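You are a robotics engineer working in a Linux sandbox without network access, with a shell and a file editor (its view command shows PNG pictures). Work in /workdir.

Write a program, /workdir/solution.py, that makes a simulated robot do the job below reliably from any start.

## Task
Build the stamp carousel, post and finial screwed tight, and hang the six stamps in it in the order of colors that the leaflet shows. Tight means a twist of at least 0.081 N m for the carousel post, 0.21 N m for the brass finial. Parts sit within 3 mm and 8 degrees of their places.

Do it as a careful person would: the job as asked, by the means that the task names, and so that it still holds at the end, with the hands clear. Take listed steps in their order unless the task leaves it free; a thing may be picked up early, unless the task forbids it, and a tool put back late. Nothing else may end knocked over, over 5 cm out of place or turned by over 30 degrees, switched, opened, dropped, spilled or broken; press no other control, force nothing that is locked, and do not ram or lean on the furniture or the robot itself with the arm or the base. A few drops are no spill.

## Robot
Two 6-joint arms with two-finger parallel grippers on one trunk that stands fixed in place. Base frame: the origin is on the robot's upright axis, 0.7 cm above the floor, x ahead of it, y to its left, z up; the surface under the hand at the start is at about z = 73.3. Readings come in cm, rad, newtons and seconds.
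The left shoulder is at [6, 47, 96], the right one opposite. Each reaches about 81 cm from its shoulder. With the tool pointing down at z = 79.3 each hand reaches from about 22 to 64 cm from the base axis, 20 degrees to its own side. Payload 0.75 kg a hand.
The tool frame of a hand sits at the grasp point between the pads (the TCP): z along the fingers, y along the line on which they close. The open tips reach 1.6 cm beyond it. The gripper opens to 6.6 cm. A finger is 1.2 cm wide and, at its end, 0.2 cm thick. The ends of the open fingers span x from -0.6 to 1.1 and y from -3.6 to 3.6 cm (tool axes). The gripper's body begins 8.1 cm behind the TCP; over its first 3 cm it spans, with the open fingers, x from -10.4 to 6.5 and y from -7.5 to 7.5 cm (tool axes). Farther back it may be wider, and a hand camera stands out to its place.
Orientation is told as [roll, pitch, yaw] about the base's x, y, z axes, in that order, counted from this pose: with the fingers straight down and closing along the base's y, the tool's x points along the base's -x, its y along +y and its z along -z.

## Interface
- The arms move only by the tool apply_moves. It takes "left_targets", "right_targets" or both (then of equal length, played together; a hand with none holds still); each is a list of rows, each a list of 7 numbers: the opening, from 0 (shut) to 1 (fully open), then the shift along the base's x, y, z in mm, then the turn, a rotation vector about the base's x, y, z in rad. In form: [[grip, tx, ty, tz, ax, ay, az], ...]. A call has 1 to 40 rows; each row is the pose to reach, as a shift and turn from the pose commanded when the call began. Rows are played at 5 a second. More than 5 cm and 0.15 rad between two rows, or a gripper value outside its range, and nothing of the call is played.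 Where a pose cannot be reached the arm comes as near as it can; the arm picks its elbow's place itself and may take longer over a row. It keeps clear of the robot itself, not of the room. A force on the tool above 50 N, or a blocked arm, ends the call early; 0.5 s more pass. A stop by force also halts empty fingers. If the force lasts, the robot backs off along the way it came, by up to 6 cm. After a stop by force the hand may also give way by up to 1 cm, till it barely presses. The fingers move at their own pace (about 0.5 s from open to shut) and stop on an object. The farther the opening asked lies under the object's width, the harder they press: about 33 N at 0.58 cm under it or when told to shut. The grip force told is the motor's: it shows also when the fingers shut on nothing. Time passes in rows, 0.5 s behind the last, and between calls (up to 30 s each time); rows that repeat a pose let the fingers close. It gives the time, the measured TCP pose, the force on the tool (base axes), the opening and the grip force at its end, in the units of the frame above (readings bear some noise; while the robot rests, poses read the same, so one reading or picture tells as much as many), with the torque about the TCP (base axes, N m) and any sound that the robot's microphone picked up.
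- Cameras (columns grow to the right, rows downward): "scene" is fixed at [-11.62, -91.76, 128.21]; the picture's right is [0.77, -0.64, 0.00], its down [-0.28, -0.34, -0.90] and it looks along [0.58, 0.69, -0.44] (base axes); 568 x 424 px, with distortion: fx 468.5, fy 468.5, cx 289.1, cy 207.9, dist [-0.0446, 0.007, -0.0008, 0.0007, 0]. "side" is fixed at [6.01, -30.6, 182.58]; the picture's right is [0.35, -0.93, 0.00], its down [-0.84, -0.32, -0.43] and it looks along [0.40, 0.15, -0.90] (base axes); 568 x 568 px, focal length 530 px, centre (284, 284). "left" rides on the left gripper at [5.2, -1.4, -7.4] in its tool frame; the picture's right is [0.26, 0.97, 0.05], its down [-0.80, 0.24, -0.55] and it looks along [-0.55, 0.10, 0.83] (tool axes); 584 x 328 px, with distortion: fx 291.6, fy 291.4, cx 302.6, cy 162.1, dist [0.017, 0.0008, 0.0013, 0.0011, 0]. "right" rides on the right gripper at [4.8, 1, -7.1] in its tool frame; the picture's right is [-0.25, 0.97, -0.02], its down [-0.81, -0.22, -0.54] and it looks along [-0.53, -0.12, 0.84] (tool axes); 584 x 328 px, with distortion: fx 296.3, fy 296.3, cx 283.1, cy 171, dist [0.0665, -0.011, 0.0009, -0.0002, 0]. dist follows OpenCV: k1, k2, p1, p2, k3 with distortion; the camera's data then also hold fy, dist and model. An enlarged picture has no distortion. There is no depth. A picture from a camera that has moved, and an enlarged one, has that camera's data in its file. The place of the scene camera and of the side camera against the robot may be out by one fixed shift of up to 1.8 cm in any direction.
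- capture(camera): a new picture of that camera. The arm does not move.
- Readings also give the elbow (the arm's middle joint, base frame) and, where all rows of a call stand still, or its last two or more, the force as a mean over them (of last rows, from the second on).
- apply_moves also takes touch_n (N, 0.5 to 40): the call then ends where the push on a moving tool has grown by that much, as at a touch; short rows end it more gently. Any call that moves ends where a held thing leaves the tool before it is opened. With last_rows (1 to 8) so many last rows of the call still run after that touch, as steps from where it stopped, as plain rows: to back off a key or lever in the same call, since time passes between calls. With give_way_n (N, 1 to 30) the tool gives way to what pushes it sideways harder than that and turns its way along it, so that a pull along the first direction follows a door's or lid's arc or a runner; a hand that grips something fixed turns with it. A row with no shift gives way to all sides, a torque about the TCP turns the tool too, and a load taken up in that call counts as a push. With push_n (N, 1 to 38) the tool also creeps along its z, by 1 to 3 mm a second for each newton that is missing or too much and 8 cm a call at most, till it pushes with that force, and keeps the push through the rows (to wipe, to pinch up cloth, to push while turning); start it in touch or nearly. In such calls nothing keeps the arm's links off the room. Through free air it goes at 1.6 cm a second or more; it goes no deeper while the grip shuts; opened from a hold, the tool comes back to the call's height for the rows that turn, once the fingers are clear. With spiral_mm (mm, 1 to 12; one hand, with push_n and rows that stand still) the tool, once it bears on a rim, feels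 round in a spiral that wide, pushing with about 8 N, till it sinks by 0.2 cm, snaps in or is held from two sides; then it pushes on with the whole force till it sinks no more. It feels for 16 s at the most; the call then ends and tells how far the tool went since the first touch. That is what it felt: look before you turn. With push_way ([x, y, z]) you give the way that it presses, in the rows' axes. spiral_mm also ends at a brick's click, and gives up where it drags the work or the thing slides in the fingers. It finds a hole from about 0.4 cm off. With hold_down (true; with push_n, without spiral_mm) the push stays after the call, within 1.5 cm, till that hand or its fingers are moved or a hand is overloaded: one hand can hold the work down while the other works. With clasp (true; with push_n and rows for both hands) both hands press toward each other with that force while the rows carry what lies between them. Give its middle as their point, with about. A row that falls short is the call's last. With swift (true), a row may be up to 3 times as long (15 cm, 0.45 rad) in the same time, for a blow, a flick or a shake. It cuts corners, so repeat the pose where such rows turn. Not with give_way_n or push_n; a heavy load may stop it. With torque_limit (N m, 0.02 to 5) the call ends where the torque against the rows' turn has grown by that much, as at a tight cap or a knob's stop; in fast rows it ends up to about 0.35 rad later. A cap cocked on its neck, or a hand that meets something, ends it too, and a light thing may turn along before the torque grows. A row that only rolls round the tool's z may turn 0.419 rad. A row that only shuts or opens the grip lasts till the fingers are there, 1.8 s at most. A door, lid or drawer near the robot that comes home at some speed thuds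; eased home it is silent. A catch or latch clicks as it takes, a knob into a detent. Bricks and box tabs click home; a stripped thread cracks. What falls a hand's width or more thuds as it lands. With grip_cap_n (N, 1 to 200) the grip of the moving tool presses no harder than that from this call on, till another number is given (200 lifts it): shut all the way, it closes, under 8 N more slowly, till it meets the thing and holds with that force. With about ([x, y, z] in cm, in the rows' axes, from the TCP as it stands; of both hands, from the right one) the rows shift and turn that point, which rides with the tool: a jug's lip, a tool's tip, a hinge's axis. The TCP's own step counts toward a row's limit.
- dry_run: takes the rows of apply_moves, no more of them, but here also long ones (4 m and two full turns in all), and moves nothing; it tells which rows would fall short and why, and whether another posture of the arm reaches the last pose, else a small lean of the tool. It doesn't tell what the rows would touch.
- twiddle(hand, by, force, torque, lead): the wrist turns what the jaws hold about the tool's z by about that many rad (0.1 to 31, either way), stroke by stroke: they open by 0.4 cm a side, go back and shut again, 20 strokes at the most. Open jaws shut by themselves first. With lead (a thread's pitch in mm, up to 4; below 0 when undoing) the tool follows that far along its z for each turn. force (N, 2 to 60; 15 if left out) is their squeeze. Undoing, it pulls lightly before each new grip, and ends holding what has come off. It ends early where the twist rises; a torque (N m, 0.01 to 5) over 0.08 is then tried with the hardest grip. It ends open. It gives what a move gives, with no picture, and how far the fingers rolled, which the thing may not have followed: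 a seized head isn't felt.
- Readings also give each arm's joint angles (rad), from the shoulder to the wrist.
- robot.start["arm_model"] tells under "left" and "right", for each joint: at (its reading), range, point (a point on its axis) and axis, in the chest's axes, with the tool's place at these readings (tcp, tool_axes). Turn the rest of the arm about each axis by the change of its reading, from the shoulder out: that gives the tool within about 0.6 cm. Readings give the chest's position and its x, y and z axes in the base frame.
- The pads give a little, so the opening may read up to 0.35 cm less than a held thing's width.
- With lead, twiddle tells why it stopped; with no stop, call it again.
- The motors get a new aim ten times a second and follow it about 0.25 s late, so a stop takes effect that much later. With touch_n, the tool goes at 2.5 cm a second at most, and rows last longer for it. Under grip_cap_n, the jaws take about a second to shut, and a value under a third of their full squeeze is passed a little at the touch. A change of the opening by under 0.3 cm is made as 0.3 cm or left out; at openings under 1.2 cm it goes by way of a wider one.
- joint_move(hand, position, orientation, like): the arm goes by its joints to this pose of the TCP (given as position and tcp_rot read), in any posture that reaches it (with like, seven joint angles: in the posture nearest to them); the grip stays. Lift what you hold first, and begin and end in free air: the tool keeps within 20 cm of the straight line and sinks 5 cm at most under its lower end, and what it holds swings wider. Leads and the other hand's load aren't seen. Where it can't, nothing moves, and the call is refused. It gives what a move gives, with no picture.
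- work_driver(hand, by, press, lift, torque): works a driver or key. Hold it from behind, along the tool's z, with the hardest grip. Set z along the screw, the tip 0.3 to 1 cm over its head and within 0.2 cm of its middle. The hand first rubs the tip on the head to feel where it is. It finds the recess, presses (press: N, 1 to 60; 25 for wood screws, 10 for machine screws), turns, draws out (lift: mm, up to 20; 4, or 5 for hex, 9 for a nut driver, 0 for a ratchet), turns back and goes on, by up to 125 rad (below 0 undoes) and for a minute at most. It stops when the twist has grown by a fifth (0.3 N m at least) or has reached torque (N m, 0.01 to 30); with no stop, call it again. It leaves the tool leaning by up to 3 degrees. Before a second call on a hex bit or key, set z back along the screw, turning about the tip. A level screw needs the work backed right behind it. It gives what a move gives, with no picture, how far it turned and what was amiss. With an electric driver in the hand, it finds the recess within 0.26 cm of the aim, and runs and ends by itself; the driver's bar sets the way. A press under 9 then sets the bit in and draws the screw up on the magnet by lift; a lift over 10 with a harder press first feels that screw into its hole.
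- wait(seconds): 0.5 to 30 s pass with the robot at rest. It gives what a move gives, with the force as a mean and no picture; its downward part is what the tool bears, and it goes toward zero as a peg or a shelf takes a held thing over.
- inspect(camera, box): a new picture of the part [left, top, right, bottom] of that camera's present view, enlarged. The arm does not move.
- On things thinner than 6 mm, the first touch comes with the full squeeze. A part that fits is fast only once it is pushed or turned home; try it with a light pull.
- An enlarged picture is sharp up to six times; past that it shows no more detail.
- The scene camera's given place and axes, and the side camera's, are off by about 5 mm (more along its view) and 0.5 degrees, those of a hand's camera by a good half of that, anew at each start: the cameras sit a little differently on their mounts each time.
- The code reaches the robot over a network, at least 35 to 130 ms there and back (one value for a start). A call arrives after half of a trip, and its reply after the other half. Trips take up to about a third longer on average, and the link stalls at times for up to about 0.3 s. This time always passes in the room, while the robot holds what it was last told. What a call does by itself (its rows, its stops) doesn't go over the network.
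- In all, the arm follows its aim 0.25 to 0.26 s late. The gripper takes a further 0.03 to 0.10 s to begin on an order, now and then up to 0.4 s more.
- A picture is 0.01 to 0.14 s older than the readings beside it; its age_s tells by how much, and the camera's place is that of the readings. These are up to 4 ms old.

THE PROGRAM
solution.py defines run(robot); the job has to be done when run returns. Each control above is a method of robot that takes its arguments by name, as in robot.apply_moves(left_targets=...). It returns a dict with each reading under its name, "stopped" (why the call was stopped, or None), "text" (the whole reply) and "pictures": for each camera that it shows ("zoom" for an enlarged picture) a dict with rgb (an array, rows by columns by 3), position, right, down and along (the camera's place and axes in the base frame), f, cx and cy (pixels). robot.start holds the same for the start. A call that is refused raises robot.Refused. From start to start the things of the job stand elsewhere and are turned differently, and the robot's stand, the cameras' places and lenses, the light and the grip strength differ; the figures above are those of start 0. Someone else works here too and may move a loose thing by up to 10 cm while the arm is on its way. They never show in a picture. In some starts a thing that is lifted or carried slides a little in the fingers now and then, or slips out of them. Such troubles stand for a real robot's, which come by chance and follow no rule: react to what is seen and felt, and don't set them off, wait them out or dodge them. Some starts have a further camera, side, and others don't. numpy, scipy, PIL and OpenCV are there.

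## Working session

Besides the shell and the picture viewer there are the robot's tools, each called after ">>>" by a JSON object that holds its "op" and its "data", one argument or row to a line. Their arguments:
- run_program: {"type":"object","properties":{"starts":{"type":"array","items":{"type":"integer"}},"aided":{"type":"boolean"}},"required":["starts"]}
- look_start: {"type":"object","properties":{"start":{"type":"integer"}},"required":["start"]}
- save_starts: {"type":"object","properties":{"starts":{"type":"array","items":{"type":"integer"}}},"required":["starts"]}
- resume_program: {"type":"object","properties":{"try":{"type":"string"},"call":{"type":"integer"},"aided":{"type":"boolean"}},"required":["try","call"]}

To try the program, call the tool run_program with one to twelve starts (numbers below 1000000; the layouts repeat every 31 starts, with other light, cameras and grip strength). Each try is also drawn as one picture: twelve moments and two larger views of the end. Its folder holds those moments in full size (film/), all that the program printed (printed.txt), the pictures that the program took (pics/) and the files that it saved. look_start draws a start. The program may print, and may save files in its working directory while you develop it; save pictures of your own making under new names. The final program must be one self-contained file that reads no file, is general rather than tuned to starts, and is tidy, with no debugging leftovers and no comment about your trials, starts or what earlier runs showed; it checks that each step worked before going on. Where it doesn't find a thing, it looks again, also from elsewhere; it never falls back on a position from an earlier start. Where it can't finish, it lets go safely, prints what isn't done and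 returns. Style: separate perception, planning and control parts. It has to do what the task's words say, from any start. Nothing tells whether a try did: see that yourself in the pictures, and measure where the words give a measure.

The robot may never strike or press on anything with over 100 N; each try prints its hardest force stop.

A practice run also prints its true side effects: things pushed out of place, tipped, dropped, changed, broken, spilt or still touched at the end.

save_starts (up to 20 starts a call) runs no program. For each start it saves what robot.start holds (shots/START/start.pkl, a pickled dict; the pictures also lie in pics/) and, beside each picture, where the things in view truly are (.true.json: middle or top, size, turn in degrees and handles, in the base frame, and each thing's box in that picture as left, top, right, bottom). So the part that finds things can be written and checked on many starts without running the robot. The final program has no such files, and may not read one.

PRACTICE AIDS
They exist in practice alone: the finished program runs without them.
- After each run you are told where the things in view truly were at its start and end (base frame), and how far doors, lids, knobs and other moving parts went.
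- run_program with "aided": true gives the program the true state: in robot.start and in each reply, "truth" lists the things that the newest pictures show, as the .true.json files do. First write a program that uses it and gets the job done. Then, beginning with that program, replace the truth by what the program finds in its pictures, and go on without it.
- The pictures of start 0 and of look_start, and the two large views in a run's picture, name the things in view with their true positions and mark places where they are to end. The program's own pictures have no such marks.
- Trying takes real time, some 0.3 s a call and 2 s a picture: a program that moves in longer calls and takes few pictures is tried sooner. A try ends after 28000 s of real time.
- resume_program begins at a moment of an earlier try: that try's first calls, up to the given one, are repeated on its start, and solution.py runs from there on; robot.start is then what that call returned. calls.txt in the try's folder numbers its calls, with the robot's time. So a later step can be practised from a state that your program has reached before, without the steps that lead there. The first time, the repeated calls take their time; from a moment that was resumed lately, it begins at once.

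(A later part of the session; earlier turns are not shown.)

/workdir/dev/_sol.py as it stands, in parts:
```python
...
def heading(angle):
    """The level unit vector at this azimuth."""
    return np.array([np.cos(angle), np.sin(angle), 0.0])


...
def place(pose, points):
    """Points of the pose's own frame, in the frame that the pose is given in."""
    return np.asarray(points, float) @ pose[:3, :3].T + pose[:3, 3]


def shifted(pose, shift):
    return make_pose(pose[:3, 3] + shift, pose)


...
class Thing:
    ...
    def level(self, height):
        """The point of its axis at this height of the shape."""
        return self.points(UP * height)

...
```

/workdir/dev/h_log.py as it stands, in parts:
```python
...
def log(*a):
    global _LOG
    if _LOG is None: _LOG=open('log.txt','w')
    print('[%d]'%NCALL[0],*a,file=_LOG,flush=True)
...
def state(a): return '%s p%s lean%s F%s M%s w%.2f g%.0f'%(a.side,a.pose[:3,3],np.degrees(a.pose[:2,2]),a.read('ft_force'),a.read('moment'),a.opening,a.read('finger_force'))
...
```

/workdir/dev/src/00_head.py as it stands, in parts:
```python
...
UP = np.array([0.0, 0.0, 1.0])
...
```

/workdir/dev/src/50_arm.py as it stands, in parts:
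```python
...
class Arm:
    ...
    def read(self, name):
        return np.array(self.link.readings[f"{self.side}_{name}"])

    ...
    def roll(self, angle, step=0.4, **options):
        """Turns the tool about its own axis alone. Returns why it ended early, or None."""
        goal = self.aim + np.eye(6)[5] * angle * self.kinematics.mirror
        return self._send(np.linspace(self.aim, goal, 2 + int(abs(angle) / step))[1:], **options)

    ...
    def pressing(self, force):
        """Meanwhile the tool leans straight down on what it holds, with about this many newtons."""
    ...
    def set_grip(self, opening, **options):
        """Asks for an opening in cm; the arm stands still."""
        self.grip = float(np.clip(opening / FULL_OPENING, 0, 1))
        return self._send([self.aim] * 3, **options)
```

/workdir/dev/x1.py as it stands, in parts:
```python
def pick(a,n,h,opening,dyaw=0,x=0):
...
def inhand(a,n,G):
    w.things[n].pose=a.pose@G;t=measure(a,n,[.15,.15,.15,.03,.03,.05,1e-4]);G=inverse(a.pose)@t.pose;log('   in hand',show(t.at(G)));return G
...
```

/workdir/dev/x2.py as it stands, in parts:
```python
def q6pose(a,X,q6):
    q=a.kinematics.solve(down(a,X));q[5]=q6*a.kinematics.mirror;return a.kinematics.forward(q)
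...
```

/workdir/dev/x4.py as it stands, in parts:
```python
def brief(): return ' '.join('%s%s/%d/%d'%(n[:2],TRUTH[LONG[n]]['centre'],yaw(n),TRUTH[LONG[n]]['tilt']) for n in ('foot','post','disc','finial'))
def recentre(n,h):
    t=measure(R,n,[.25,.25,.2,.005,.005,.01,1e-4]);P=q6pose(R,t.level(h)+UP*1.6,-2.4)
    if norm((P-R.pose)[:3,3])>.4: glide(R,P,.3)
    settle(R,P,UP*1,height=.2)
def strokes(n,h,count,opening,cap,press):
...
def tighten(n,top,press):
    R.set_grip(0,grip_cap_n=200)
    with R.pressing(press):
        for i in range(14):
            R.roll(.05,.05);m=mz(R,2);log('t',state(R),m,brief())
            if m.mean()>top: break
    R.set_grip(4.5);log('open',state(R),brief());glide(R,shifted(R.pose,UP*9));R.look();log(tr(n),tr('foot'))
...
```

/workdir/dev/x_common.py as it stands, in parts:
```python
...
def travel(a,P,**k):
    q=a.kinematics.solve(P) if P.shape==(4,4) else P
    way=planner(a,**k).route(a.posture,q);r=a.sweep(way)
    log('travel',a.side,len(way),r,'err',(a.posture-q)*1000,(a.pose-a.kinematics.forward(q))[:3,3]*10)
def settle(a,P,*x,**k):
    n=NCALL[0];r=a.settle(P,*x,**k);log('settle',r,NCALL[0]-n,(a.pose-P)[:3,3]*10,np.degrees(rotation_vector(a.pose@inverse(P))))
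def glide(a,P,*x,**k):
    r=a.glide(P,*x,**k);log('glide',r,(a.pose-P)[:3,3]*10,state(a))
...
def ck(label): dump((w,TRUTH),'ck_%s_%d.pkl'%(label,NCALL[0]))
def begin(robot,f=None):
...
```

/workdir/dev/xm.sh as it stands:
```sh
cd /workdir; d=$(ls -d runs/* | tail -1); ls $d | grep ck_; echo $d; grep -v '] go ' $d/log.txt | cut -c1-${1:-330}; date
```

>>> {"op": "resume_program", "data": {
  "try": "016_start4",
  "call": 205,
  "aided": true
}}

```text
start 4: the program ran to its end; ended at 430 s after 95 calls; force stops 0; side effects: sc knob is still touched; picture: runs/017_start4/film.png
truly, at the start (base frame, cm): carousel foot middle [46.1, -9.4, 76.1], turned 108.0 degrees; stamp holder disc middle [46.1, -43.6, 75.9], turned 42.0 degrees; white office stamp middle [49.8, 17.0, 78.5], turned 34.0 degrees; yellow office stamp middle [30.0, 26.6, 78.5], turned -141.0 degrees; green office stamp middle [42.1, 11.6, 78.5], turned -73.0 degrees; blue office stamp middle [48.5, 26.6, 78.5], turned 177.0 degrees; red office stamp middle [42.7, 19.1, 78.5], turned -30.0 degrees; black office stamp middle [27.9, 19.5, 78.5], turned -1.0 degrees; carousel post middle [32.1, -32.2, 81.5], turned 63.0 degrees; brass finial middle [34.9, -39.9, 76.1], turned -29.0 degrees; stamp board middle [39.4, 22.0, 74.8], turned -50.0 degrees; carousel leaflet middle [69.4, -7.9, 87.8], turned -89.0 degrees; carousel board middle [38.9, -42.8, 75.3], turned -101.0 degrees
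truly, at the end (base frame, cm): carousel foot middle [37.2, -8.8, 76.1], turned 98.0 degrees; stamp holder disc middle [37.2, -8.9, 88.2], turned 86.0 degrees; white office stamp middle [49.8, 17.0, 78.5], turned 34.0 degrees; yellow office stamp middle [30.0, 26.6, 78.5], turned -141.0 degrees; green office stamp middle [42.1, 11.6, 78.5], turned -73.0 degrees; blue office stamp middle [48.5, 26.6, 78.5], turned 177.0 degrees; red office stamp middle [42.7, 19.1, 78.5], turned -30.0 degrees; black office stamp middle [27.9, 19.5, 78.5], turned -1.0 degrees; carousel post middle [37.2, -8.8, 83.3], turned 156.0 degrees; brass finial middle [37.3, -8.8, 91.3], turned 144.0 degrees; carousel leaflet middle [69.4, -7.9, 87.8], turned -89.0 degrees; stamp board middle [39.4, 22.0, 74.8], turned -50.0 degrees; carousel board middle [38.9, -42.8, 75.3], turned -101.0 degrees
ERR
```

```bash
cd /workdir/dev; bash xm.sh 260; head -3 ../runs/016_start4/calls.txt | cut -c1-200; tail -2 ../runs/016_start4/calls.txt | cut -c1-200
```

```text
ck_disc_238.pkl
runs/017_start4
[206] glide None [-1.23  0.81 -0.08] right p[37.46 -8.76 92.27] lean[ 0.07 -0.1 ] F[0.  0.6 4.9] M[-0.2   0.14  0.04] w4.98 g0
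[207] fit q0.56 seen0.89 post p[37.65 -8.91 76.77] lean[0. 0.] yaw0 s1.000 d [ 0.65 -0.73 -0.06] TRUE post [37.5, -8.7, 83.3] yaw 159.0 tilt 0 z [76.9, 89.7]
[209] glide None [-0.45 -1.01 -3.97] right p[37.54 -8.94 91.88] lean[-0.32 -0.34] F[ -7.7 -11.   -3.2] M[ 0.31 -0.13  0.05] w4.98 g0
[210] fit q0.43 seen0.89 post p[37.58 -8.89 76.79] lean[0. 0.] yaw0 s1.000 d [-0.74  0.18  0.16] TRUE post [37.5, -8.7, 83.3] yaw 159.0 tilt 0 z [76.9, 89.7]
[211] glide None [ 0.06 -0.2  -1.58] right p[37.59 -8.86 92.12] lean[-0.27 -0.2 ] F[ -9.3 -11.6  -4. ] M[ 0.19 -0.16 -0.08] w4.98 g0
[212] fit q0.39 seen0.89 post p[37.61 -8.91 76.8 ] lean[0. 0.] yaw0 s1.000 d [ 0.3  -0.2   0.12] TRUE post [37.5, -8.7, 83.3] yaw 159.0 tilt 0 z [76.9, 89.7]
[212] fit q0.47 seen2.69 post p[37.66 -8.9  76.76] lean[0. 0.] yaw0 s1.000 d [ 0.52  0.16 -0.42] TRUE post [37.5, -8.7, 83.3] yaw 159.0 tilt 0 z [76.9, 89.7]
[213] glide None [-0.   -0.51 -0.88] right p[37.59 -8.91 95.03] lean[-0.34 -0.3 ] F[-0.7 -1.6 -8.8] M[ 0.28 -0.13  0.  ] w4.98 g0
[215] travel right 32 None err [ -4.62   9.46 -19.61   1.48  13.92  -7.22] [ 3.67 -1.34  0.78]
[216] settle True 1 [-0.51  0.08 -0.8 ] [0.06 0.11 0.1 ]
[217] fit q0.90 seen0.61 disc p[ 45.84 -43.92  74.97] lean[ 0.17 -0.01] yaw42 s1.000 d [-2.55 -3.22 -1.32] TRUE disc [46.1, -43.6, 75.9] yaw 42.0 tilt 0 z [75.1, 76.7]
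[218] glide None [-0.68 -0.33  2.13] right p[ 46.16 -43.93  77.43] lean[-0.08 -0.15] F[-0.1  1.2  5.9] M[ 0.06  0.32 -0.08] w4.47 g0
[219] settle True 1 [0.42 0.3  0.01] [ 0.12 -0.75 -0.13]
[220] fit q0.77 seen0.54 disc p[ 45.87 -43.92  74.95] lean[0.29 0.02] yaw42 s1.000 d [ 0.22 -0.   -0.21] TRUE disc [46.1, -43.6, 75.9] yaw 42.0 tilt 0 z [75.1, 76.7]
[220] settle True 0 [0.19 0.3  0.22] [ 0.12 -0.75 -0.13]
[221] shut right p[ 46.27 -43.87  77.14] lean[0.86 0.19] F[8.1 0.3 7.2] M[0.24 0.52 0.02] w2.49 g33
[222] fit q0.84 seen0.45 disc p[ 45.88 -43.94  74.94] lean[ 0.36 -0.01] yaw42 s1.000 d [ 0.16 -0.12 -0.1 ] TRUE disc [46.1, -43.6, 75.9] yaw 42.0 tilt 0 z [75.1, 76.7]
[223] glide None [-1.57  0.46 -1.03] right p[ 46.11 -43.83  81.04] lean[0.56 0.31] F[ 0.   0.7 -9.8] M[-0.04 -0.31  0.02] w2.49 g33
[224] fit q0.87 seen0.45 disc p[ 45.7  -43.87  78.84] lean[ 0.68 -0.2 ] yaw42 s1.000 d [-0.15  0.19  0.  ] TRUE disc [45.9, -43.6, 79.8] yaw 42.0 tilt 0 z [78.9, 80.6]
[224]    in hand disc p[ 0.43 -0.02  2.2 ] lean[-1.25  0.02] yaw142 s1.000
[225] travel right 39 None err [  0.51   6.96 -17.45  -1.58   9.17   1.95] [1.44 1.65 1.73]
[226] glide None [-0.24  0.37  1.43] right p[37.9  -8.51 93.39] lean[ 0.08 -0.04] F[3.3 4.4 6.7] M[-0.29  0.11  0.01] w2.49 g33
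[227] fit q0.74 seen0.45 disc p[37.66 -8.92 91.22] lean[0.69 1.02] yaw88 s1.000 d [ 0.19 -0.57  0.2 ] TRUE disc [37.5, -8.6, 92.1] yaw 88.0 tilt 1 z [91.2, 93.1]
[227]    in hand disc p[ 0.47 -0.07  2.18] lean[-1.25  0.04] yaw142 s1.000
[228] glide None [0.38 0.14 0.73] right p[37.94 -8.48 92.1 ] lean[0.11 0.01] F[2.8 2.7 5. ] M[-0.31  0.14  0.  ] w2.49 g33
[228] settle True 0 [0.38 0.14 0.73] [ 0.01 -0.11 -0.05]
[229] press [-0.09 -0.12 -0.31] right p[37.83 -8.59 91.42] lean[-0.31 -0.54] F[0.1 0.2 3.8] M[ 0.1  -0.05  0.  ] w2.49 g33 fo[37.5, -8.7, 76.1]/101/0 po[37.5, -8.7, 83.3]/159/0 di[37.5, -8.7, 90.1]/89/2 fi[34.9, -39.9, 76.1]/-29/0
[231] glide None [-0.18 -0.33  0.32] right p[37.89 -8.53 90.26] lean[ 0.09 -0.2 ] F[2.5 2.2 4.9] M[-0.23  0.23  0.  ] w2.49 g33
[232] fit q0.71 seen0.45 disc p[37.64 -8.9  88.09] lean[0.79 1.1 ] yaw88 s1.000 d [-0.08  0.36 -0.02] TRUE disc [37.5, -8.6, 89.0] yaw 88.0 tilt 1 z [88.0, 90.0]
[232]    in hand disc p[ 0.44 -0.04  2.18] lean[-1.25 -0.1 ] yaw142 s1.000
[233] glide None [-0.11 -0.45  2.12] right p[37.89 -8.54 89.44] lean[ 0.2  -0.06] F[ 9.5  8.4 15.2] M[-0.23  0.32  0.09] w2.49 g33
[234] fit q0.74 seen0.41 disc p[37.64 -8.88 87.28] lean[0.54 0.98] yaw88 s1.000 d [-0.13  0.63  0.09] TRUE disc [37.5, -8.6, 88.2] yaw 89.0 tilt 1 z [87.3, 89.1]
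[234]    in hand disc p[ 0.43 -0.02  2.17] lean[-1.18  0.02] yaw142 s1.000
[236] glide None [-1.55 -0.73 -0.97] right p[37.77 -8.59 93.35] lean[ 0.14 -0.16] F[-0.6 -1.  -8.9] M[ 0.2  -0.23  0.01] w4.50 g0
[237] fit q0.75 seen0.55 disc p[37.62 -8.89 87.29] lean[ 0. -0.] yaw88 s1.000 d [-0.19 -0.06  0.11] TRUE disc [37.5, -8.6, 88.2] yaw 89.0 tilt 0 z [87.4, 89.0]
[240] travel right 42 None err [ 7.51 -2.44 -0.1  -0.29 -2.81  4.83] [0.38 2.36 0.75]
[241] settle True 1 [-0.35 -0.72  0.46] [-0.22 -0.14 -0.12]
[242] fit q0.78 seen1.00 finial p[ 34.74 -40.14  75.04] lean[ 0.01 -0.02] yaw-29 s1.000 d [-1.62 -2.4  -0.59] TRUE finial [34.9, -39.9, 76.1] yaw -29.0 tilt 0 z [75.1, 77.1]
[243] glide None [1.68 0.67 2.32] right p[ 35.05 -40.04  77.17] lean[0.33 0.17] F[3.8 2.3 5.6] M[-0.11  0.25  0.06] w4.50 g0
[244] settle True 1 [-0.74 -0.63 -0.87] [-0.01  0.1  -0.  ]
[245] fit q0.77 seen1.00 finial p[ 34.71 -40.13  75.11] lean[0.04 0.06] yaw-29 s1.000 d [-0.24  0.15  0.65] TRUE finial [34.9, -39.9, 76.1] yaw -29.0 tilt 0 z [75.1, 77.1]
[253] settle False 8 [ 0.11 -0.3   0.29] [-0.04  0.21  0.13]
[254] shut right p[ 34.93 -40.09  77.04] lean[-0.1 -0. ] F[13.2  3.3 -1.6] M[-0.03  0.34 -0.03] w2.67 g33
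[255] fit q0.68 seen0.78 finial p[ 34.73 -40.18  75.01] lean[-0.01 -0.9 ] yaw-29 s1.000 d [ 0.14 -0.52 -0.94] TRUE finial [34.9, -40.0, 76.1] yaw -29.0 tilt 0 z [75.1, 77.1]
[256] glide None [-2.27 -1.13 -0.99] right p[ 34.71 -40.2   80.94] lean[-0.48 -0.14] F[ -3.3   0.7 -12.2] M[ 0.04 -0.32  0.01] w2.67 g33
[257] fit q0.89 seen0.78 finial p[ 34.51 -40.27  78.92] lean[ 1.3  -1.53] yaw-29 s1.000 d [0.24 0.23 0.06] TRUE finial [34.6, -40.1, 80.0] yaw -29.0 tilt 0 z [79.0, 81.0]
[257]    in hand finial p[ 0.19 -0.02  2.03] lean[-0.41 -1.81] yaw-138 s1.000
[258] travel right 46 None err [-0.2   0.17  4.88  0.2  -3.39  5.4 ] [-0.27 -0.42 -1.53]
[259] glide None [-0.47  0.21  0.46] right p[37.39 -8.91 93.16] lean[-0.02 -0.05] F[1.7 3.3 6.5] M[-0.26  0.15 -0.02] w2.67 g33
[260] fit q0.83 seen0.79 finial p[37.59 -8.88 91.13] lean[-0.72  2.79] yaw146 s1.000 d [ 0.16 -0.11 -0.01] TRUE finial [37.4, -8.7, 92.2] yaw 145.0 tilt 0 z [91.2, 93.2]
[260]    in hand finial p[ 0.2  -0.01  2.03] lean[-0.36 -2.82] yaw-138 s1.000
[261] glide None [0.06 0.54 0.63] right p[37.43 -8.87 91.98] lean[-0.02 -0.05] F[3.2 4.2 4.7] M[-0.29  0.13 -0.01] w2.67 g33
[261] settle True 0 [0.06 0.54 0.63] [-0.05  0.02  0.04]
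[262] press [-0.01 -0.   -0.04] right p[37.42 -8.92 91.58] lean[-0.12 -0.18] F[-3.3 -4.4  4.3] M[ 0.13 -0.24  0.02] w2.67 g33 fo[37.5, -8.7, 76.1]/101/0 po[37.5, -8.7, 83.3]/159/0 di[37.5, -8.7, 88.2]/89/0 fi[37.5, -8.7, 90.6]/145/0
[264] glide None [-1.13 -0.13 -3.55] right p[37.31 -8.93 92.16] lean[-0.66 -0.39] F[-1.9 -1.3 -8.9] M[ 0.23 -0.31 -0.03] w2.67 g33
[265] glide None [ 0.15 -0.87 -0.97] right p[37.61 -9.01 91.82] lean[-0.16  0.05] F[-1.1 -0.9  2.8] M[-0.18  0.24 -0.05] w2.67 g32
[269] settle True 4 [-0.14  0.63  0.53] [-0.16  0.01  0.02]
[270] press [ 0.15 -0.04  0.  ] right p[37.58 -8.94 91.62] lean[-0.09 -0.7 ] F[-11.9 -15.   -1.8] M[ 0.26 -0.21  0.05] w2.67 g33 fo[37.2, -8.9, 76.1]/98/0 po[37.2, -8.9, 83.3]/156/0 di[37.2, -8.9, 88.2]/86/0 fi[37.6, -8.7, 90.7]/145/0
[272] glide None [-1.3   1.29  0.44] right p[37.3  -8.79 92.56] lean[-0.23 -0.2 ] F[ 4.9  7.1 -6.2] M[-0.18  0.08 -0.01] w2.67 g32
[273] glide None [-0.87  1.89  1.91] right p[37.42 -8.59 92.11] lean[0.02 0.37] F[2.3 3.2 5.6] M[-0.25  0.14  0.02] w2.67 g34
[277] settle True 4 [ 0.3   0.26 -1.98] [ 0.01  0.03 -0.39]
[278] press [0.09 0.21 0.  ] right p[37.52 -8.71 91.62] lean[-0.22  0.09] F[ 7.7 10.5 12.9] M[-0.37  0.17  0.  ] w2.67 g33 fo[37.2, -8.9, 76.1]/98/0 po[37.2, -8.9, 83.3]/156/0 di[37.2, -8.9, 88.2]/86/0 fi[37.5, -8.5, 90.7]/144/0
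[280] glide None [ 0.58 -0.45 -0.96] right p[37.48 -8.97 92.42] lean[-0.31 -0.1 ] F[ 1.7  3.  -8.3] M[ 0.24 -0.22 -0.02] w2.67 g33
[281] glide None [ 0.82 -0.81  0.93] right p[37.42 -8.86 92.01] lean[-0.01 -0.16] F[3.2 4.3 5.6] M[-0.26  0.14  0.02] w2.67 g33
[284] settle True 3 [-0.38  0.38  0.03] [-0.08  0.19  0.03]
[285] press [-0.07  0.25  0.02] right p[37.36 -8.67 91.64] lean[-0.12 -0.18] F[-3.9 -5.4  2.2] M[-0.1  -0.06  0.03] w2.67 g33 fo[37.2, -8.9, 76.1]/98/0 po[37.2, -8.9, 83.3]/156/0 di[37.2, -8.9, 88.2]/86/0 fi[37.4, -8.4, 90.7]/145/0
[287] glide None [ 0.16 -0.06 -2.56] right p[37.44 -8.93 92.26] lean[-0.26 -0.38] F[-1.  -0.1 -9.2] M[ 0.24 -0.16 -0.08] w2.67 g33
[288] glide None [-0.45 -1.64 -3.15] right p[37.21 -9.09 91.6 ] lean[-0.05 -0.23] F[ 1.2 -0.4 -9.2] M[ 0.37 -0.2  -0.02] w2.67 g33
[289] settle True 1 [ 0.36 -0.02  0.94] [-0.05  0.03  0.06]
[290] press [-0.21  0.07  0.21] right p[37.22 -8.85 91.83] lean[-0.2  -0.08] F[-1.5 -1.7  3.7] M[-0.3   0.13 -0.01] w2.64 g33 fo[37.3, -8.9, 76.1]/98/0 po[37.3, -8.9, 83.3]/156/0 di[37.3, -8.9, 88.2]/86/0 fi[37.2, -8.6, 90.9]/145/0
[292] glide None [-2.02 -0.64 -4.44] right p[37.22 -8.99 92.07] lean[-0.48 -0.77] F[-5.5 -7.3 -7.4] M[ 0.19 -0.25  0.02] w2.64 g33
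[293] glide None [-0.19  0.52 -1.06] right p[37.32 -9.02 91.81] lean[-0.19 -0.08] F[15.3 19.6  0.4] M[-0.16  0.27  0.02] w2.64 g33
[293] settle True 0 [-0.19  0.52 -1.06] [-0.08  0.19  0.08]
[294] press [-0.16 -0.18 -0.04] right p[37.28 -9.1  91.58] lean[-0.41 -0.12] F[4.3 6.7 8.3] M[-0.19  0.13  0.04] w2.64 g33 fo[37.2, -8.8, 76.1]/98/0 po[37.2, -8.8, 83.3]/156/0 di[37.2, -8.9, 88.2]/86/0 fi[37.3, -8.9, 90.6]/144/1
[296] glide None [ 0.37 -0.83 -1.46] right p[37.46 -9.   92.37] lean[-0.29 -0.21] F[-3.2 -4.  -8.6] M[ 0.26 -0.19 -0.01] w2.64 g32
[297] glide None [ 0.49  0.02 -0.37] right p[37.56 -9.07 91.88] lean[-0.13  0.22] F[ 9.7 12.5  2.2] M[-0.25  0.2  -0.05] w2.64 g33
[297] settle True 0 [ 0.49  0.02 -0.37] [ 0.22  0.13 -0.17]
[298] press [ 0.03 -0.32 -0.01] right p[37.47 -9.24 91.61] lean[-0.29 -0.21] F[-2.9 -3.5  3.5] M[ 0.2  -0.08 -0.01] w2.64 g33 fo[37.2, -8.8, 76.1]/98/0 po[37.2, -8.8, 83.3]/156/0 di[37.2, -8.9, 88.2]/86/0 fi[37.5, -9.0, 90.7]/144/0
[300] glide None [-1.23 -0.95 -2.75] right p[37.3  -9.02 92.24] lean[-0.36 -0.46] F[-2.2 -1.9 -9.2] M[ 0.29 -0.16 -0.03] w2.64 g33
[300] Traceback (most recent call last):
  File "solution.py", line 1083, in run
    try: main(robot)
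         ~~~~^^^^^^^
  File "solution.py", line 1204, in main
    at,G=peck('finial',G,d.level(2.3),-2.4,.05);inhand(R,'finial',G)
         ~~~~^^^^^^^^^^^^^^^^^^^^^^^^^^^^^^^^^^
  File "solution.py", line 1191, in peck
    raise Trouble('no')
<run_path>.Trouble: no

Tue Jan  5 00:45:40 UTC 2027
1 1.2 s apply_moves
2 4.4 s apply_moves
3 5.6 s apply_moves
233 332.3 s apply_moves
234 332.4 s capture
```

```bash
cd /workdir/dev; cat > x6.py <<'E'
def thread(n,G,top,q6,offs):
    def at(X): P=q6pose(R,X,q6);return shifted(P,-P[:3,:3]@G[:3,3])
    def rel(): return place(R.pose,G[:3,3])-top
    travel(R,at(top+UP*4),without=[n],load=w.things[n].at(G));glide(R,at(top+UP*1.5));G=inhand(R,n,G);R.set_grip(0);ck('finover')
    for off in offs:
        P=at(top+off*heading(1.)+UP*.25);glide(R,P,.2);settle(R,P,G[:3,3],level=.06,height=.15)
        with R.pressing(7):
            log('press',rel(),state(R),brief())
            for k in range(5):
                r=R.roll(.94);log('roll',r,rel(),R.read('moment'),brief())
        z=rel()[2];P=R.pose
        for k in range(4):
            R.glide(shifted(P,UP*.2*(k+1)),.2,touching=True);log('pull',rel(),R.read('ft_force'),brief())
            if k==1: ok=rel()[2]-z<.1
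        if ok or TRUTH['carousel foot']['centre'][2]>76.15: R.glide(P,.2,touching=True);return
        glide(R,shifted(R.pose,UP*.5),.2);R.roll(q6-R.aim[5])
def main(robot):
    begin(robot,'/workdir/runs/017_start4/ck_disc_238.pkl');d=w.things['disc']
    G=pick(R,'finial',.25,4.5,0,.15);glide(R,shifted(R.pose,UP*4),.3);G=inhand(R,'finial',G)
    thread('finial',G,d.level(2.3),-2.4,[.35,.22,.12,0]);inhand(R,'finial',G)
    R.set_grip(4.2);R.roll(-2.4-R.aim[5]);recentre('finial',.3)
    strokes('finial',.3,8,4.2,12,4);R.set_grip(4.2);ck('finrun');tighten('finial',.9,14.)
E
./build.sh h_log.py x_common.py x1.py x2.py x3.py x4.py x5.py x6.py
```

```text
1228 /workdir/solution.py
```

>>> {"op": "resume_program", "data": {
  "try": "017_start4",
  "call": 238,
  "aided": true
}}

```text
start 4: the program ran to its end; ended at 639 s after 230 calls; force stops 0; side effects: none; picture: runs/018_start4/film.png
truly, at the start (base frame, cm): carousel foot middle [46.1, -9.4, 76.1], turned 108.0 degrees; stamp holder disc middle [46.1, -43.6, 75.9], turned 42.0 degrees; white office stamp middle [49.8, 17.0, 78.5], turned 34.0 degrees; yellow office stamp middle [30.0, 26.6, 78.5], turned -141.0 degrees; green office stamp middle [42.1, 11.6, 78.5], turned -73.0 degrees; blue office stamp middle [48.5, 26.6, 78.5], turned 177.0 degrees; red office stamp middle [42.7, 19.1, 78.5], turned -30.0 degrees; black office stamp middle [27.9, 19.5, 78.5], turned -1.0 degrees; carousel post middle [32.1, -32.2, 81.5], turned 63.0 degrees; brass finial middle [34.9, -39.9, 76.1], turned -29.0 degrees; stamp board middle [39.4, 22.0, 74.8], turned -50.0 degrees; carousel leaflet middle [69.4, -7.9, 87.8], turned -89.0 degrees; carousel board middle [38.9, -42.8, 75.3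], turned -101.0 degrees
truly, at the end (base frame, cm): carousel foot middle [37.2, -8.8, 76.1], turned 99.0 degrees; stamp holder disc middle [37.2, -8.8, 88.2], turned 87.0 degrees; white office stamp middle [49.8, 17.0, 78.5], turned 34.0 degrees; yellow office stamp middle [30.0, 26.6, 78.5], turned -141.0 degrees; green office stamp middle [42.1, 11.6, 78.5], turned -73.0 degrees; blue office stamp middle [48.5, 26.6, 78.5], turned 177.0 degrees; red office stamp middle [42.7, 19.1, 78.5], turned -30.0 degrees; black office stamp middle [27.9, 19.5, 78.5], turned -1.0 degrees; carousel post middle [37.2, -8.8, 83.3], turned 157.0 degrees; brass finial middle [37.2, -8.8, 90.0], turned -1.0 degrees; carousel leaflet middle [69.4, -7.9, 87.8], turned -89.0 degrees; stamp board middle [39.4, 22.0, 74.8], turned -50.0 degrees; carousel board middle [38.9, -42.8, 75.3], turned -101.0 degrees
```

```bash
cd /workdir/dev; bash xm.sh 260 | tail -n +11 | sed 's/right //; s/ None//' | grep -v 'glide\|settle\|back' | awk '!/\] roll p/ || (++n%3==0)'
```

```text
[248] shut p[ 34.88 -40.1   76.84] lean[-0.75 -0.  ] F[-9.2 -1.7  4.1] M[-0.04  0.03  0.02] w2.64 g33
[249] fit q0.76 seen0.77 finial p[ 34.73 -40.17  75.06] lean[-0.1  -1.58] yaw-29 s1.000 d [ 0.39 -0.49 -0.45] TRUE finial [34.9, -39.9, 76.1] yaw -29.0 tilt 0 z [75.1, 77.1]
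[251] fit q0.89 seen0.76 finial p[ 34.56 -40.19  78.85] lean[ 1.23 -1.92] yaw-29 s1.000 d [0.11 0.61 0.22] TRUE finial [34.7, -40.0, 79.9] yaw -29.0 tilt 1 z [78.9, 80.9]
[251]    in hand finial p[0.12 0.01 1.77] lean[ 0.44 -2.02] yaw-138 s1.000
[252] travel 45 err [-3.02 -0.42 -0.84  0.22  5.77 -1.39] [ 0.51 -1.66  0.46]
[254] fit q0.78 seen0.69 finial p[37.68 -8.92 90.71] lean[-0.04  2.82] yaw145 s1.000 d [ 0.11  0.11 -3.54] TRUE finial [37.5, -8.7, 91.8] yaw 144.0 tilt 1 z [90.7, 92.8]
[254]    in hand finial p[0.13 0.   2.12] lean[ 0.21 -2.75] yaw-137 s1.000
[262] press [0.03 0.57 0.21] p[37.55 -8.33 91.91] lean[-0.59 -0.15] F[-11.7 -14.2  -2.6] M[ 0.02 -0.11 -0.01] w2.64 g33 fo[37.5, -8.6, 76.1]/101/0 po[37.5, -8.6, 83.3]/159/0 di[37.5, -8.7, 88.2]/89/0 fi[37.5, -8.1, 90.9]/143/1
[263] roll [-0.01  0.49  0.21] [ 0.   -0.05  0.  ] fo[37.5, -8.6, 76.1]/101/0 po[37.5, -8.6, 83.3]/159/0 di[37.5, -8.7, 88.2]/89/0 fi[37.4, -8.2, 90.9]/90/1
[264] roll [-0.14  0.47  0.14] [ 0.22 -0.11  0.01] fo[37.5, -8.6, 76.1]/101/0 po[37.5, -8.6, 83.3]/159/0 di[37.5, -8.7, 88.2]/89/0 fi[37.4, -8.1, 90.8]/37/1
[265] roll [-0.25  0.52  0.1 ] [ 0.25 -0.17  0.02] fo[37.5, -8.6, 76.1]/101/0 po[37.5, -8.6, 83.3]/159/0 di[37.5, -8.7, 88.2]/89/0 fi[37.3, -8.1, 90.8]/-18/0
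[266] roll [-0.22  0.62  0.09] [ 0.07 -0.14  0.04] fo[37.5, -8.6, 76.1]/101/0 po[37.5, -8.6, 83.3]/159/0 di[37.5, -8.7, 88.2]/89/0 fi[37.3, -8.1, 90.8]/-71/0
[267] roll [-0.15  0.7   0.1 ] [ 0.05 -0.16  0.02] fo[37.5, -8.6, 76.1]/101/0 po[37.5, -8.6, 83.3]/159/0 di[37.5, -8.7, 88.2]/89/0 fi[37.4, -8.0, 90.8]/-125/1
[269] pull [-0.16  0.67  0.16] [-6.6 -9.8 -3.4] fo[37.5, -8.6, 76.1]/101/0 po[37.5, -8.6, 83.3]/159/0 di[37.5, -8.7, 88.2]/89/0 fi[37.4, -8.1, 90.8]/-126/1
[270] pull [-0.23  0.67  0.48] [-0.5 -1.4 -3.6] fo[37.5, -8.6, 76.1]/101/0 po[37.5, -8.6, 83.3]/159/0 di[37.5, -8.7, 88.2]/89/0 fi[37.3, -8.1, 91.1]/-126/1
[271] pull [-0.21  0.69  0.56] [-1.4 -3.  -9.5] fo[37.5, -8.6, 76.1]/101/0 po[37.5, -8.6, 83.3]/159/0 di[37.5, -8.7, 88.2]/89/0 fi[37.3, -8.0, 91.2]/-126/1
[272] pull [-0.22  0.67  0.72] [ -1.1  -2.8 -10.3] fo[37.5, -8.6, 76.1]/101/0 po[37.5, -8.6, 83.3]/159/0 di[37.5, -8.7, 88.2]/89/0 fi[37.2, -8.1, 91.4]/-126/2
[280] press [ 0.16  0.13 -0.  ] p[37.66 -8.76 91.71] lean[-0.15 -0.36] F[-1.3 -1.6  8.3] M[ 0.5  -0.14  0.04] w2.64 g33 fo[37.5, -8.6, 76.1]/101/0 po[37.5, -8.6, 83.3]/159/0 di[37.5, -8.6, 88.2]/90/0 fi[37.5, -8.6, 90.6]/144/0
[281] roll [ 0.1   0.03 -0.02] [0.35 0.02 0.01] fo[37.5, -8.6, 76.1]/101/0 po[37.5, -8.6, 83.3]/159/0 di[37.5, -8.6, 88.2]/90/0 fi[37.5, -8.6, 90.6]/90/0
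[282] roll [ 0.01 -0.01 -0.04] [0.38 0.11 0.03] fo[37.5, -8.6, 76.1]/101/0 po[37.5, -8.6, 83.3]/159/0 di[37.5, -8.6, 88.2]/90/0 fi[37.5, -8.6, 90.6]/36/0
[283] roll [-0.02  0.01 -0.07] [-0.2   0.38  0.04] fo[37.5, -8.6, 76.1]/101/0 po[37.5, -8.6, 83.3]/158/0 di[37.5, -8.7, 88.2]/89/0 fi[37.5, -8.6, 90.6]/-18/0
[284] roll [-0.03  0.08 -0.09] [-0.18  0.    0.04] fo[37.5, -8.6, 76.1]/101/0 po[37.5, -8.6, 83.3]/158/0 di[37.5, -8.7, 88.2]/89/0 fi[37.5, -8.6, 90.6]/-71/0
[285] roll [ 0.02  0.14 -0.13] [0.03 0.27 0.04] fo[37.5, -8.6, 76.1]/101/0 po[37.5, -8.6, 83.3]/158/0 di[37.5, -8.7, 88.2]/89/0 fi[37.5, -8.6, 90.5]/-126/0
[287] pull [ 0.02  0.13 -0.12] [-6.  -8.  -2.1] fo[37.5, -8.6, 76.1]/101/0 po[37.5, -8.6, 83.3]/159/0 di[37.5, -8.7, 88.2]/89/0 fi[37.5, -8.6, 90.5]/-126/0
[288] pull [-0.1  -0.03 -0.11] [ -8.5 -11.7 -13.8] fo[37.4, -8.8, 76.1]/100/0 po[37.4, -8.8, 83.3]/158/0 di[37.4, -8.8, 88.2]/89/0 fi[37.4, -8.8, 90.6]/-126/0
[289] pull [-0.18 -0.12 -0.1 ] [ -9.5 -11.5 -18.9] fo[37.3, -8.9, 76.1]/100/0 po[37.3, -8.9, 83.3]/158/0 di[37.3, -8.9, 88.2]/89/0 fi[37.3, -8.9, 90.6]/-126/0
[290] pull [-0.22 -0.19  0.05] [ -8.9 -11.1 -18.1] fo[37.2, -9.0, 76.2]/100/1 po[37.2, -9.0, 83.5]/158/1 di[37.3, -9.0, 88.4]/89/1 fi[37.3, -8.9, 90.7]/-126/1
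[292] fit q0.69 seen0.72 finial p[37.52 -8.81 89.54] lean[-0.77 -0.52] yaw-124 s1.000 d [ 0.08 -0.17 -2.57] TRUE finial [37.3, -8.7, 90.6] yaw -126.0 tilt 0 z [89.6, 91.6]
[292]    in hand finial p[0.11 0.02 2.02] lean[-1.5  -1.23] yaw-138 s1.000
[295] fit q0.63 seen1.00 finial p[37.48 -8.94 89.54] lean[-0.77 -0.54] yaw-124 s1.000 d [-0.4  -1.29 -0.03] TRUE finial [37.3, -8.8, 90.5] yaw -126.0 tilt 0 z [89.6, 91.5]
[304] roll p[37.37 -9.   91.23] lean[-0.61 -0.36] F[-4.8 -4.2  3.8] M[ 0.23 -0.11  0.02] w2.70 g10 [0.04 0.02] fo[37.3, -8.8, 76.1]/100/0 po[37.3, -8.8, 83.3]/158/0 di[37.3, -8.8, 88.2]/89/0 fi[37.3, -8.8, 90.5]/72/0
[310] open p[37.47 -8.99 91.15] lean[-0.35 -0.57] F[-2.5 -2.1  3.2] M[-0.05  0.11  0.  ] w4.20 g0 fo[37.3, -8.8, 76.1]/100/0 po[37.3, -8.8, 83.3]/158/0 di[37.3, -8.8, 88.2]/89/0 fi[37.3, -8.8, 90.5]/-36/0
[312] fit q0.64 seen1.00 finial p[37.49 -8.96 89.43] lean[-0.78 -0.52] yaw-124 s1.000 d [ 0.07 -0.21 -1.06] TRUE finial [37.3, -8.8, 90.5] yaw -36.0 tilt 0 z [89.5, 91.4]
[319] roll p[37.53 -9.01 91.29] lean[-0.38 -0.61] F[ 8.8  9.7 14.1] M[-0.27  0.32  0.07] w2.70 g10 [0.02 0.07] fo[37.3, -8.8, 76.1]/100/0 po[37.3, -8.8, 83.3]/158/0 di[37.3, -8.8, 88.2]/89/0 fi[37.3, -8.8, 90.4]/-90/0
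[325] roll p[37.35 -8.92 91.22] lean[-0.58 -0.44] F[3.2 4.2 5.9] M[-0.22  0.16  0.07] w2.70 g10 [0.05 0.07] fo[37.3, -8.8, 76.1]/100/0 po[37.3, -8.8, 83.3]/158/0 di[37.3, -8.8, 88.2]/89/0 fi[37.3, -8.8, 90.4]/109/0
[329] open p[37.44 -8.84 91.2 ] lean[-0.38 -0.35] F[7.5 8.  3. ] M[-0.2   0.24  0.01] w4.20 g0 fo[37.3, -8.8, 76.1]/100/0 po[37.3, -8.8, 83.3]/158/0 di[37.3, -8.8, 88.2]/89/0 fi[37.3, -8.8, 90.4]/55/0
[331] fit q0.64 seen1.00 finial p[37.48 -8.96 89.32] lean[-0.75 -0.47] yaw-124 s1.000 d [-0.03 -0.05 -1.14] TRUE finial [37.3, -8.8, 90.4] yaw 55.0 tilt 0 z [89.4, 91.3]
[345] roll p[37.37 -9.   90.91] lean[-0.53 -0.74] F[3.8 7.2 5.8] M[-0.14  0.09  0.06] w2.70 g10 [0.08 0.06] fo[37.3, -8.8, 76.1]/100/0 po[37.2, -8.9, 83.3]/158/1 di[37.2, -8.9, 88.2]/89/1 fi[37.2, -8.9, 90.4]/-53/1
[351] roll p[37.41 -9.11 90.84] lean[-0.58 -0.91] F[-7.8 -9.3  0.8] M[ 0.37 -0.19  0.07] w2.70 g10 [0.04 0.07] fo[37.3, -8.8, 76.1]/100/0 po[37.3, -8.8, 83.3]/158/0 di[37.3, -8.8, 88.2]/89/0 fi[37.2, -8.8, 90.3]/144/0
[353] open p[37.43 -9.14 90.79] lean[-0.65 -1.1 ] F[5.  5.2 2.6] M[-0.07  0.14  0.01] w4.20 g0 fo[37.3, -8.8, 76.1]/100/0 po[37.3, -8.8, 83.3]/158/0 di[37.3, -8.8, 88.2]/89/0 fi[37.3, -8.8, 90.3]/144/0
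[355] fit q0.66 seen1.00 finial p[37.49 -8.97 89.23] lean[-0.77 -0.45] yaw-124 s1.000 d [ 0.09 -0.09 -0.93] TRUE finial [37.3, -8.8, 90.3] yaw 144.0 tilt 0 z [89.3, 91.2]
[364] roll p[37.31 -9.04 90.86] lean[-0.52 -0.31] F[-1.9 -1.1  8. ] M[-0.35  0.26  0.04] w2.70 g10 [0.03 0.04] fo[37.3, -8.8, 76.1]/100/0 po[37.3, -8.8, 83.3]/158/0 di[37.3, -8.8, 88.2]/89/0 fi[37.3, -8.8, 90.2]/-18/0
[370] open p[37.45 -8.95 90.85] lean[-0.26 -0.09] F[3.1 3.7 3.9] M[-0.04  0.15  0.01] w4.20 g0 fo[37.3, -8.8, 76.1]/100/0 po[37.3, -8.8, 83.3]/158/0 di[37.3, -8.8, 88.2]/89/0 fi[37.3, -8.8, 90.2]/-125/0
[372] fit q0.65 seen1.00 finial p[37.49 -8.98 89.11] lean[-0.79 -0.38] yaw-124 s1.000 d [-0.06 -0.04 -1.17] TRUE finial [37.3, -8.8, 90.2] yaw -125.0 tilt 0 z [89.2, 91.2]
[377] roll p[37.48 -8.99 90.99] lean[-0.3  -0.53] F[1.9 2.9 6.5] M[-0.16  0.12  0.1 ] w2.70 g10 [0.07 0.1 ] fo[37.3, -8.8, 76.1]/100/0 po[37.3, -8.8, 83.3]/158/0 di[37.3, -8.8, 88.2]/89/0 fi[37.3, -8.8, 90.2]/-179/0
[383] roll p[37.42 -8.95 90.92] lean[-0.37 -0.66] F[ 5.5  7.3 12.3] M[-0.25  0.39  0.04] w2.70 g10 [0.   0.04] fo[37.3, -8.8, 76.1]/100/0 po[37.3, -8.8, 83.3]/158/0 di[37.3, -8.8, 88.2]/89/0 fi[37.3, -8.8, 90.1]/19/0
[387] open p[37.52 -8.86 90.89] lean[-0.15 -0.36] F[4.5 4.2 3.2] M[-0.2   0.23 -0.02] w4.20 g0 fo[37.3, -8.8, 76.1]/100/0 po[37.3, -8.8, 83.3]/158/0 di[37.3, -8.8, 88.2]/89/0 fi[37.3, -8.8, 90.1]/-35/0
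[389] fit q0.66 seen1.00 finial p[37.5  -8.99 89.07] lean[-0.79 -0.4 ] yaw-124 s1.000 d [ 0.16 -0.17 -0.42] TRUE finial [37.3, -8.8, 90.1] yaw -35.0 tilt 0 z [89.1, 91.1]
[399] roll p[37.45 -8.99 90.96] lean[-0.52 -0.74] F[-2.8 -3.5  1.8] M[0.21 0.03 0.06] w2.70 g10 [0.06 0.06] fo[37.3, -8.8, 76.1]/100/0 po[37.3, -8.8, 83.3]/158/0 di[37.3, -8.8, 88.2]/89/0 fi[37.3, -8.8, 90.0]/-143/0
[405] roll p[37.4  -9.   90.93] lean[-0.57 -0.91] F[-10.6 -12.4   0.4] M[ 0.31 -0.03  0.1 ] w2.70 g10 [0.05 0.1 ] fo[37.3, -8.8, 76.1]/100/0 po[37.3, -8.8, 83.3]/158/0 di[37.2, -8.8, 88.2]/89/0 fi[37.3, -8.8, 90.0]/55/0
[407] open p[37.38 -9.1  90.92] lean[-0.69 -1.22] F[-11.8 -14.1  -3.7] M[ 0.33 -0.15 -0.04] w4.20 g0 fo[37.3, -8.8, 76.1]/100/0 po[37.3, -8.8, 83.3]/158/0 di[37.3, -8.8, 88.2]/89/0 fi[37.3, -8.8, 90.0]/55/0
[409] fit q0.62 seen1.00 finial p[37.48 -8.95 88.96] lean[-0.78 -0.36] yaw-124 s1.000 d [-0.18  0.39 -1.08] TRUE finial [37.3, -8.8, 90.0] yaw 55.0 tilt 0 z [89.0, 91.0]
[416] open p[37.5  -9.01 90.67] lean[-0.59 -0.57] F[1.6 2.1 1.5] M[-0.21  0.25  0.  ] w4.20 g0 fo[37.3, -8.8, 76.1]/100/0 po[37.3, -8.8, 83.3]/158/0 di[37.3, -8.8, 88.2]/89/0 fi[37.3, -8.8, 90.0]/6/0
[418] fit q0.64 seen1.00 finial p[37.5  -8.98 88.95] lean[-0.79 -0.34] yaw-124 s1.000 d [ 0.14 -0.27 -0.05] TRUE finial [37.3, -8.8, 90.0] yaw 6.0 tilt 0 z [89.0, 90.9]
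[425] t p[37.59 -8.95 90.94] lean[-0.47 -0.52] F[ 0.7  0.8 12.4] M[-0.1   0.34  0.31] w2.73 g33 [0.37 0.32 0.31] fo[37.3, -8.8, 76.1]/100/0 po[37.3, -8.8, 83.3]/158/0 di[37.3, -8.8, 88.2]/88/0 fi[37.3, -8.8, 90.0]/4/0
[428] t p[37.62 -8.96 90.93] lean[-0.34 -0.5 ] F[ 7.8  7.9 17.4] M[-0.28  0.36  0.31] w2.73 g33 [0.38 0.34 0.31] fo[37.3, -8.8, 76.1]/100/0 po[37.3, -8.8, 83.3]/158/0 di[37.3, -8.8, 88.2]/88/0 fi[37.3, -8.8, 90.0]/3/0
[431] t p[37.68 -8.97 90.92] lean[-0.11 -0.6 ] F[ 7.2  7.1 16. ] M[-0.25  0.29  0.14] w2.70 g32 [0.34 0.11 0.14] fo[37.3, -8.8, 76.1]/100/0 po[37.3, -8.8, 83.3]/158/0 di[37.3, -8.8, 88.2]/88/0 fi[37.3, -8.8, 90.0]/2/0
[434] t p[37.72 -8.99 90.93] lean[-0.22 -0.49] F[ 2.7  2.6 11.3] M[-0.44  0.11  0.19] w2.67 g33 [0.25 0.25 0.19] fo[37.3, -8.8, 76.1]/100/0 po[37.3, -8.8, 83.3]/158/0 di[37.3, -8.8, 88.2]/88/0 fi[37.3, -8.8, 90.0]/2/0
[437] t p[37.77 -9.02 90.91] lean[-0.1 -0.5] F[ 6.4  5.7 14.5] M[-0.37  0.16  0.27] w2.64 g32 [0.25 0.27 0.27] fo[37.3, -8.8, 76.1]/100/0 po[37.3, -8.8, 83.3]/158/0 di[37.3, -8.8, 88.2]/88/0 fi[37.3, -8.8, 90.0]/2/0
[440] t p[37.77 -9.05 90.91] lean[-0.17 -0.61] F[ 0.9 -1.1  9.7] M[-0.27  0.16  0.28] w2.64 g32 [0.33 0.31 0.28] fo[37.3, -8.8, 76.1]/100/0 po[37.3, -8.8, 83.3]/158/0 di[37.2, -8.8, 88.2]/88/0 fi[37.3, -8.8, 90.0]/2/0
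[443] t p[37.76 -9.05 90.89] lean[-0.23 -0.66] F[-0.6 -2.2  9.7] M[-0.29  0.09  0.32] w2.64 g33 [0.36 0.34 0.32] fo[37.3, -8.8, 76.1]/100/0 po[37.3, -8.8, 83.3]/158/0 di[37.2, -8.8, 88.2]/88/0 fi[37.3, -8.8, 90.0]/2/0
[446] t p[37.78 -9.05 90.88] lean[-0.13 -0.74] F[ 0.6 -2.3  9.1] M[ 0.03 -0.16  0.34] w2.64 g33 [0.43 0.4  0.34] fo[37.3, -8.8, 76.1]/100/0 po[37.3, -8.8, 83.3]/158/0 di[37.2, -8.8, 88.2]/88/0 fi[37.3, -8.8, 90.0]/1/0
[449] t p[37.78 -9.06 90.87] lean[-0.14 -0.75] F[-2.4 -3.8  8.4] M[ 0.03 -0.2   0.37] w2.64 g33 [0.45 0.39 0.37] fo[37.2, -8.8, 76.1]/99/0 po[37.2, -8.8, 83.3]/157/0 di[37.2, -8.8, 88.2]/88/0 fi[37.2, -8.8, 90.0]/1/0
[452] t p[37.79 -9.07 90.86] lean[-0.26 -0.71] F[-1.8 -4.1  9.8] M[ 0.02 -0.16  0.34] w2.64 g33 [0.45 0.41 0.34] fo[37.2, -8.8, 76.1]/99/0 po[37.2, -8.8, 83.3]/157/0 di[37.2, -8.8, 88.2]/87/0 fi[37.2, -8.8, 90.0]/0/0
[455] t p[37.81 -9.1  90.86] lean[-0.14 -0.88] F[ 1.1 -3.  10.5] M[ 0.17 -0.13  0.29] w2.61 g33 [0.31 0.31 0.29] fo[37.2, -8.8, 76.1]/99/0 po[37.2, -8.8, 83.3]/157/0 di[37.2, -8.8, 88.2]/87/0 fi[37.2, -8.8, 90.0]/-1/0
[458] t p[37.83 -9.16 90.84] lean[-0.16 -0.88] F[-1.5 -4.1  9. ] M[ 0.08 -0.16  0.25] w2.58 g33 [0.28 0.27 0.25] fo[37.2, -8.8, 76.1]/99/0 po[37.2, -8.8, 83.3]/157/0 di[37.2, -8.8, 88.2]/87/0 fi[37.2, -8.8, 90.0]/-1/0
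[461] t p[37.9  -9.21 90.85] lean[-0.3  -0.88] F[-0.8 -3.2  9.4] M[ 0.03 -0.13  0.19] w2.55 g33 [0.21 0.22 0.19] fo[37.2, -8.8, 76.1]/99/0 po[37.2, -8.8, 83.3]/157/0 di[37.2, -8.8, 88.2]/87/0 fi[37.2, -8.8, 90.0]/-1/0
[464] t p[37.93 -9.26 90.85] lean[-0.26 -0.91] F[-2.  -8.   9.5] M[ 0.09 -0.04  0.19] w2.49 g33 [0.19 0.17 0.19] fo[37.2, -8.8, 76.1]/99/0 po[37.2, -8.8, 83.3]/157/0 di[37.2, -8.8, 88.2]/87/0 fi[37.2, -8.8, 90.0]/-1/0
[466] open p[37.75 -8.92 90.92] lean[-0.26 -0.45] F[2.9 3.1 2.1] M[-0.19  0.26 -0.01] w4.50 g0 fo[37.2, -8.8, 76.1]/99/0 po[37.2, -8.8, 83.3]/157/0 di[37.2, -8.8, 88.2]/87/0 fi[37.2, -8.8, 90.0]/-1/0
[468] TRUE finial [37.2, -8.8, 90.0] yaw -1.0 tilt 0 z [89.0, 90.9] TRUE foot [37.2, -8.8, 76.1] yaw 99.0 tilt 0 z [74.5, 77.6]
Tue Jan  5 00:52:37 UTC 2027
```

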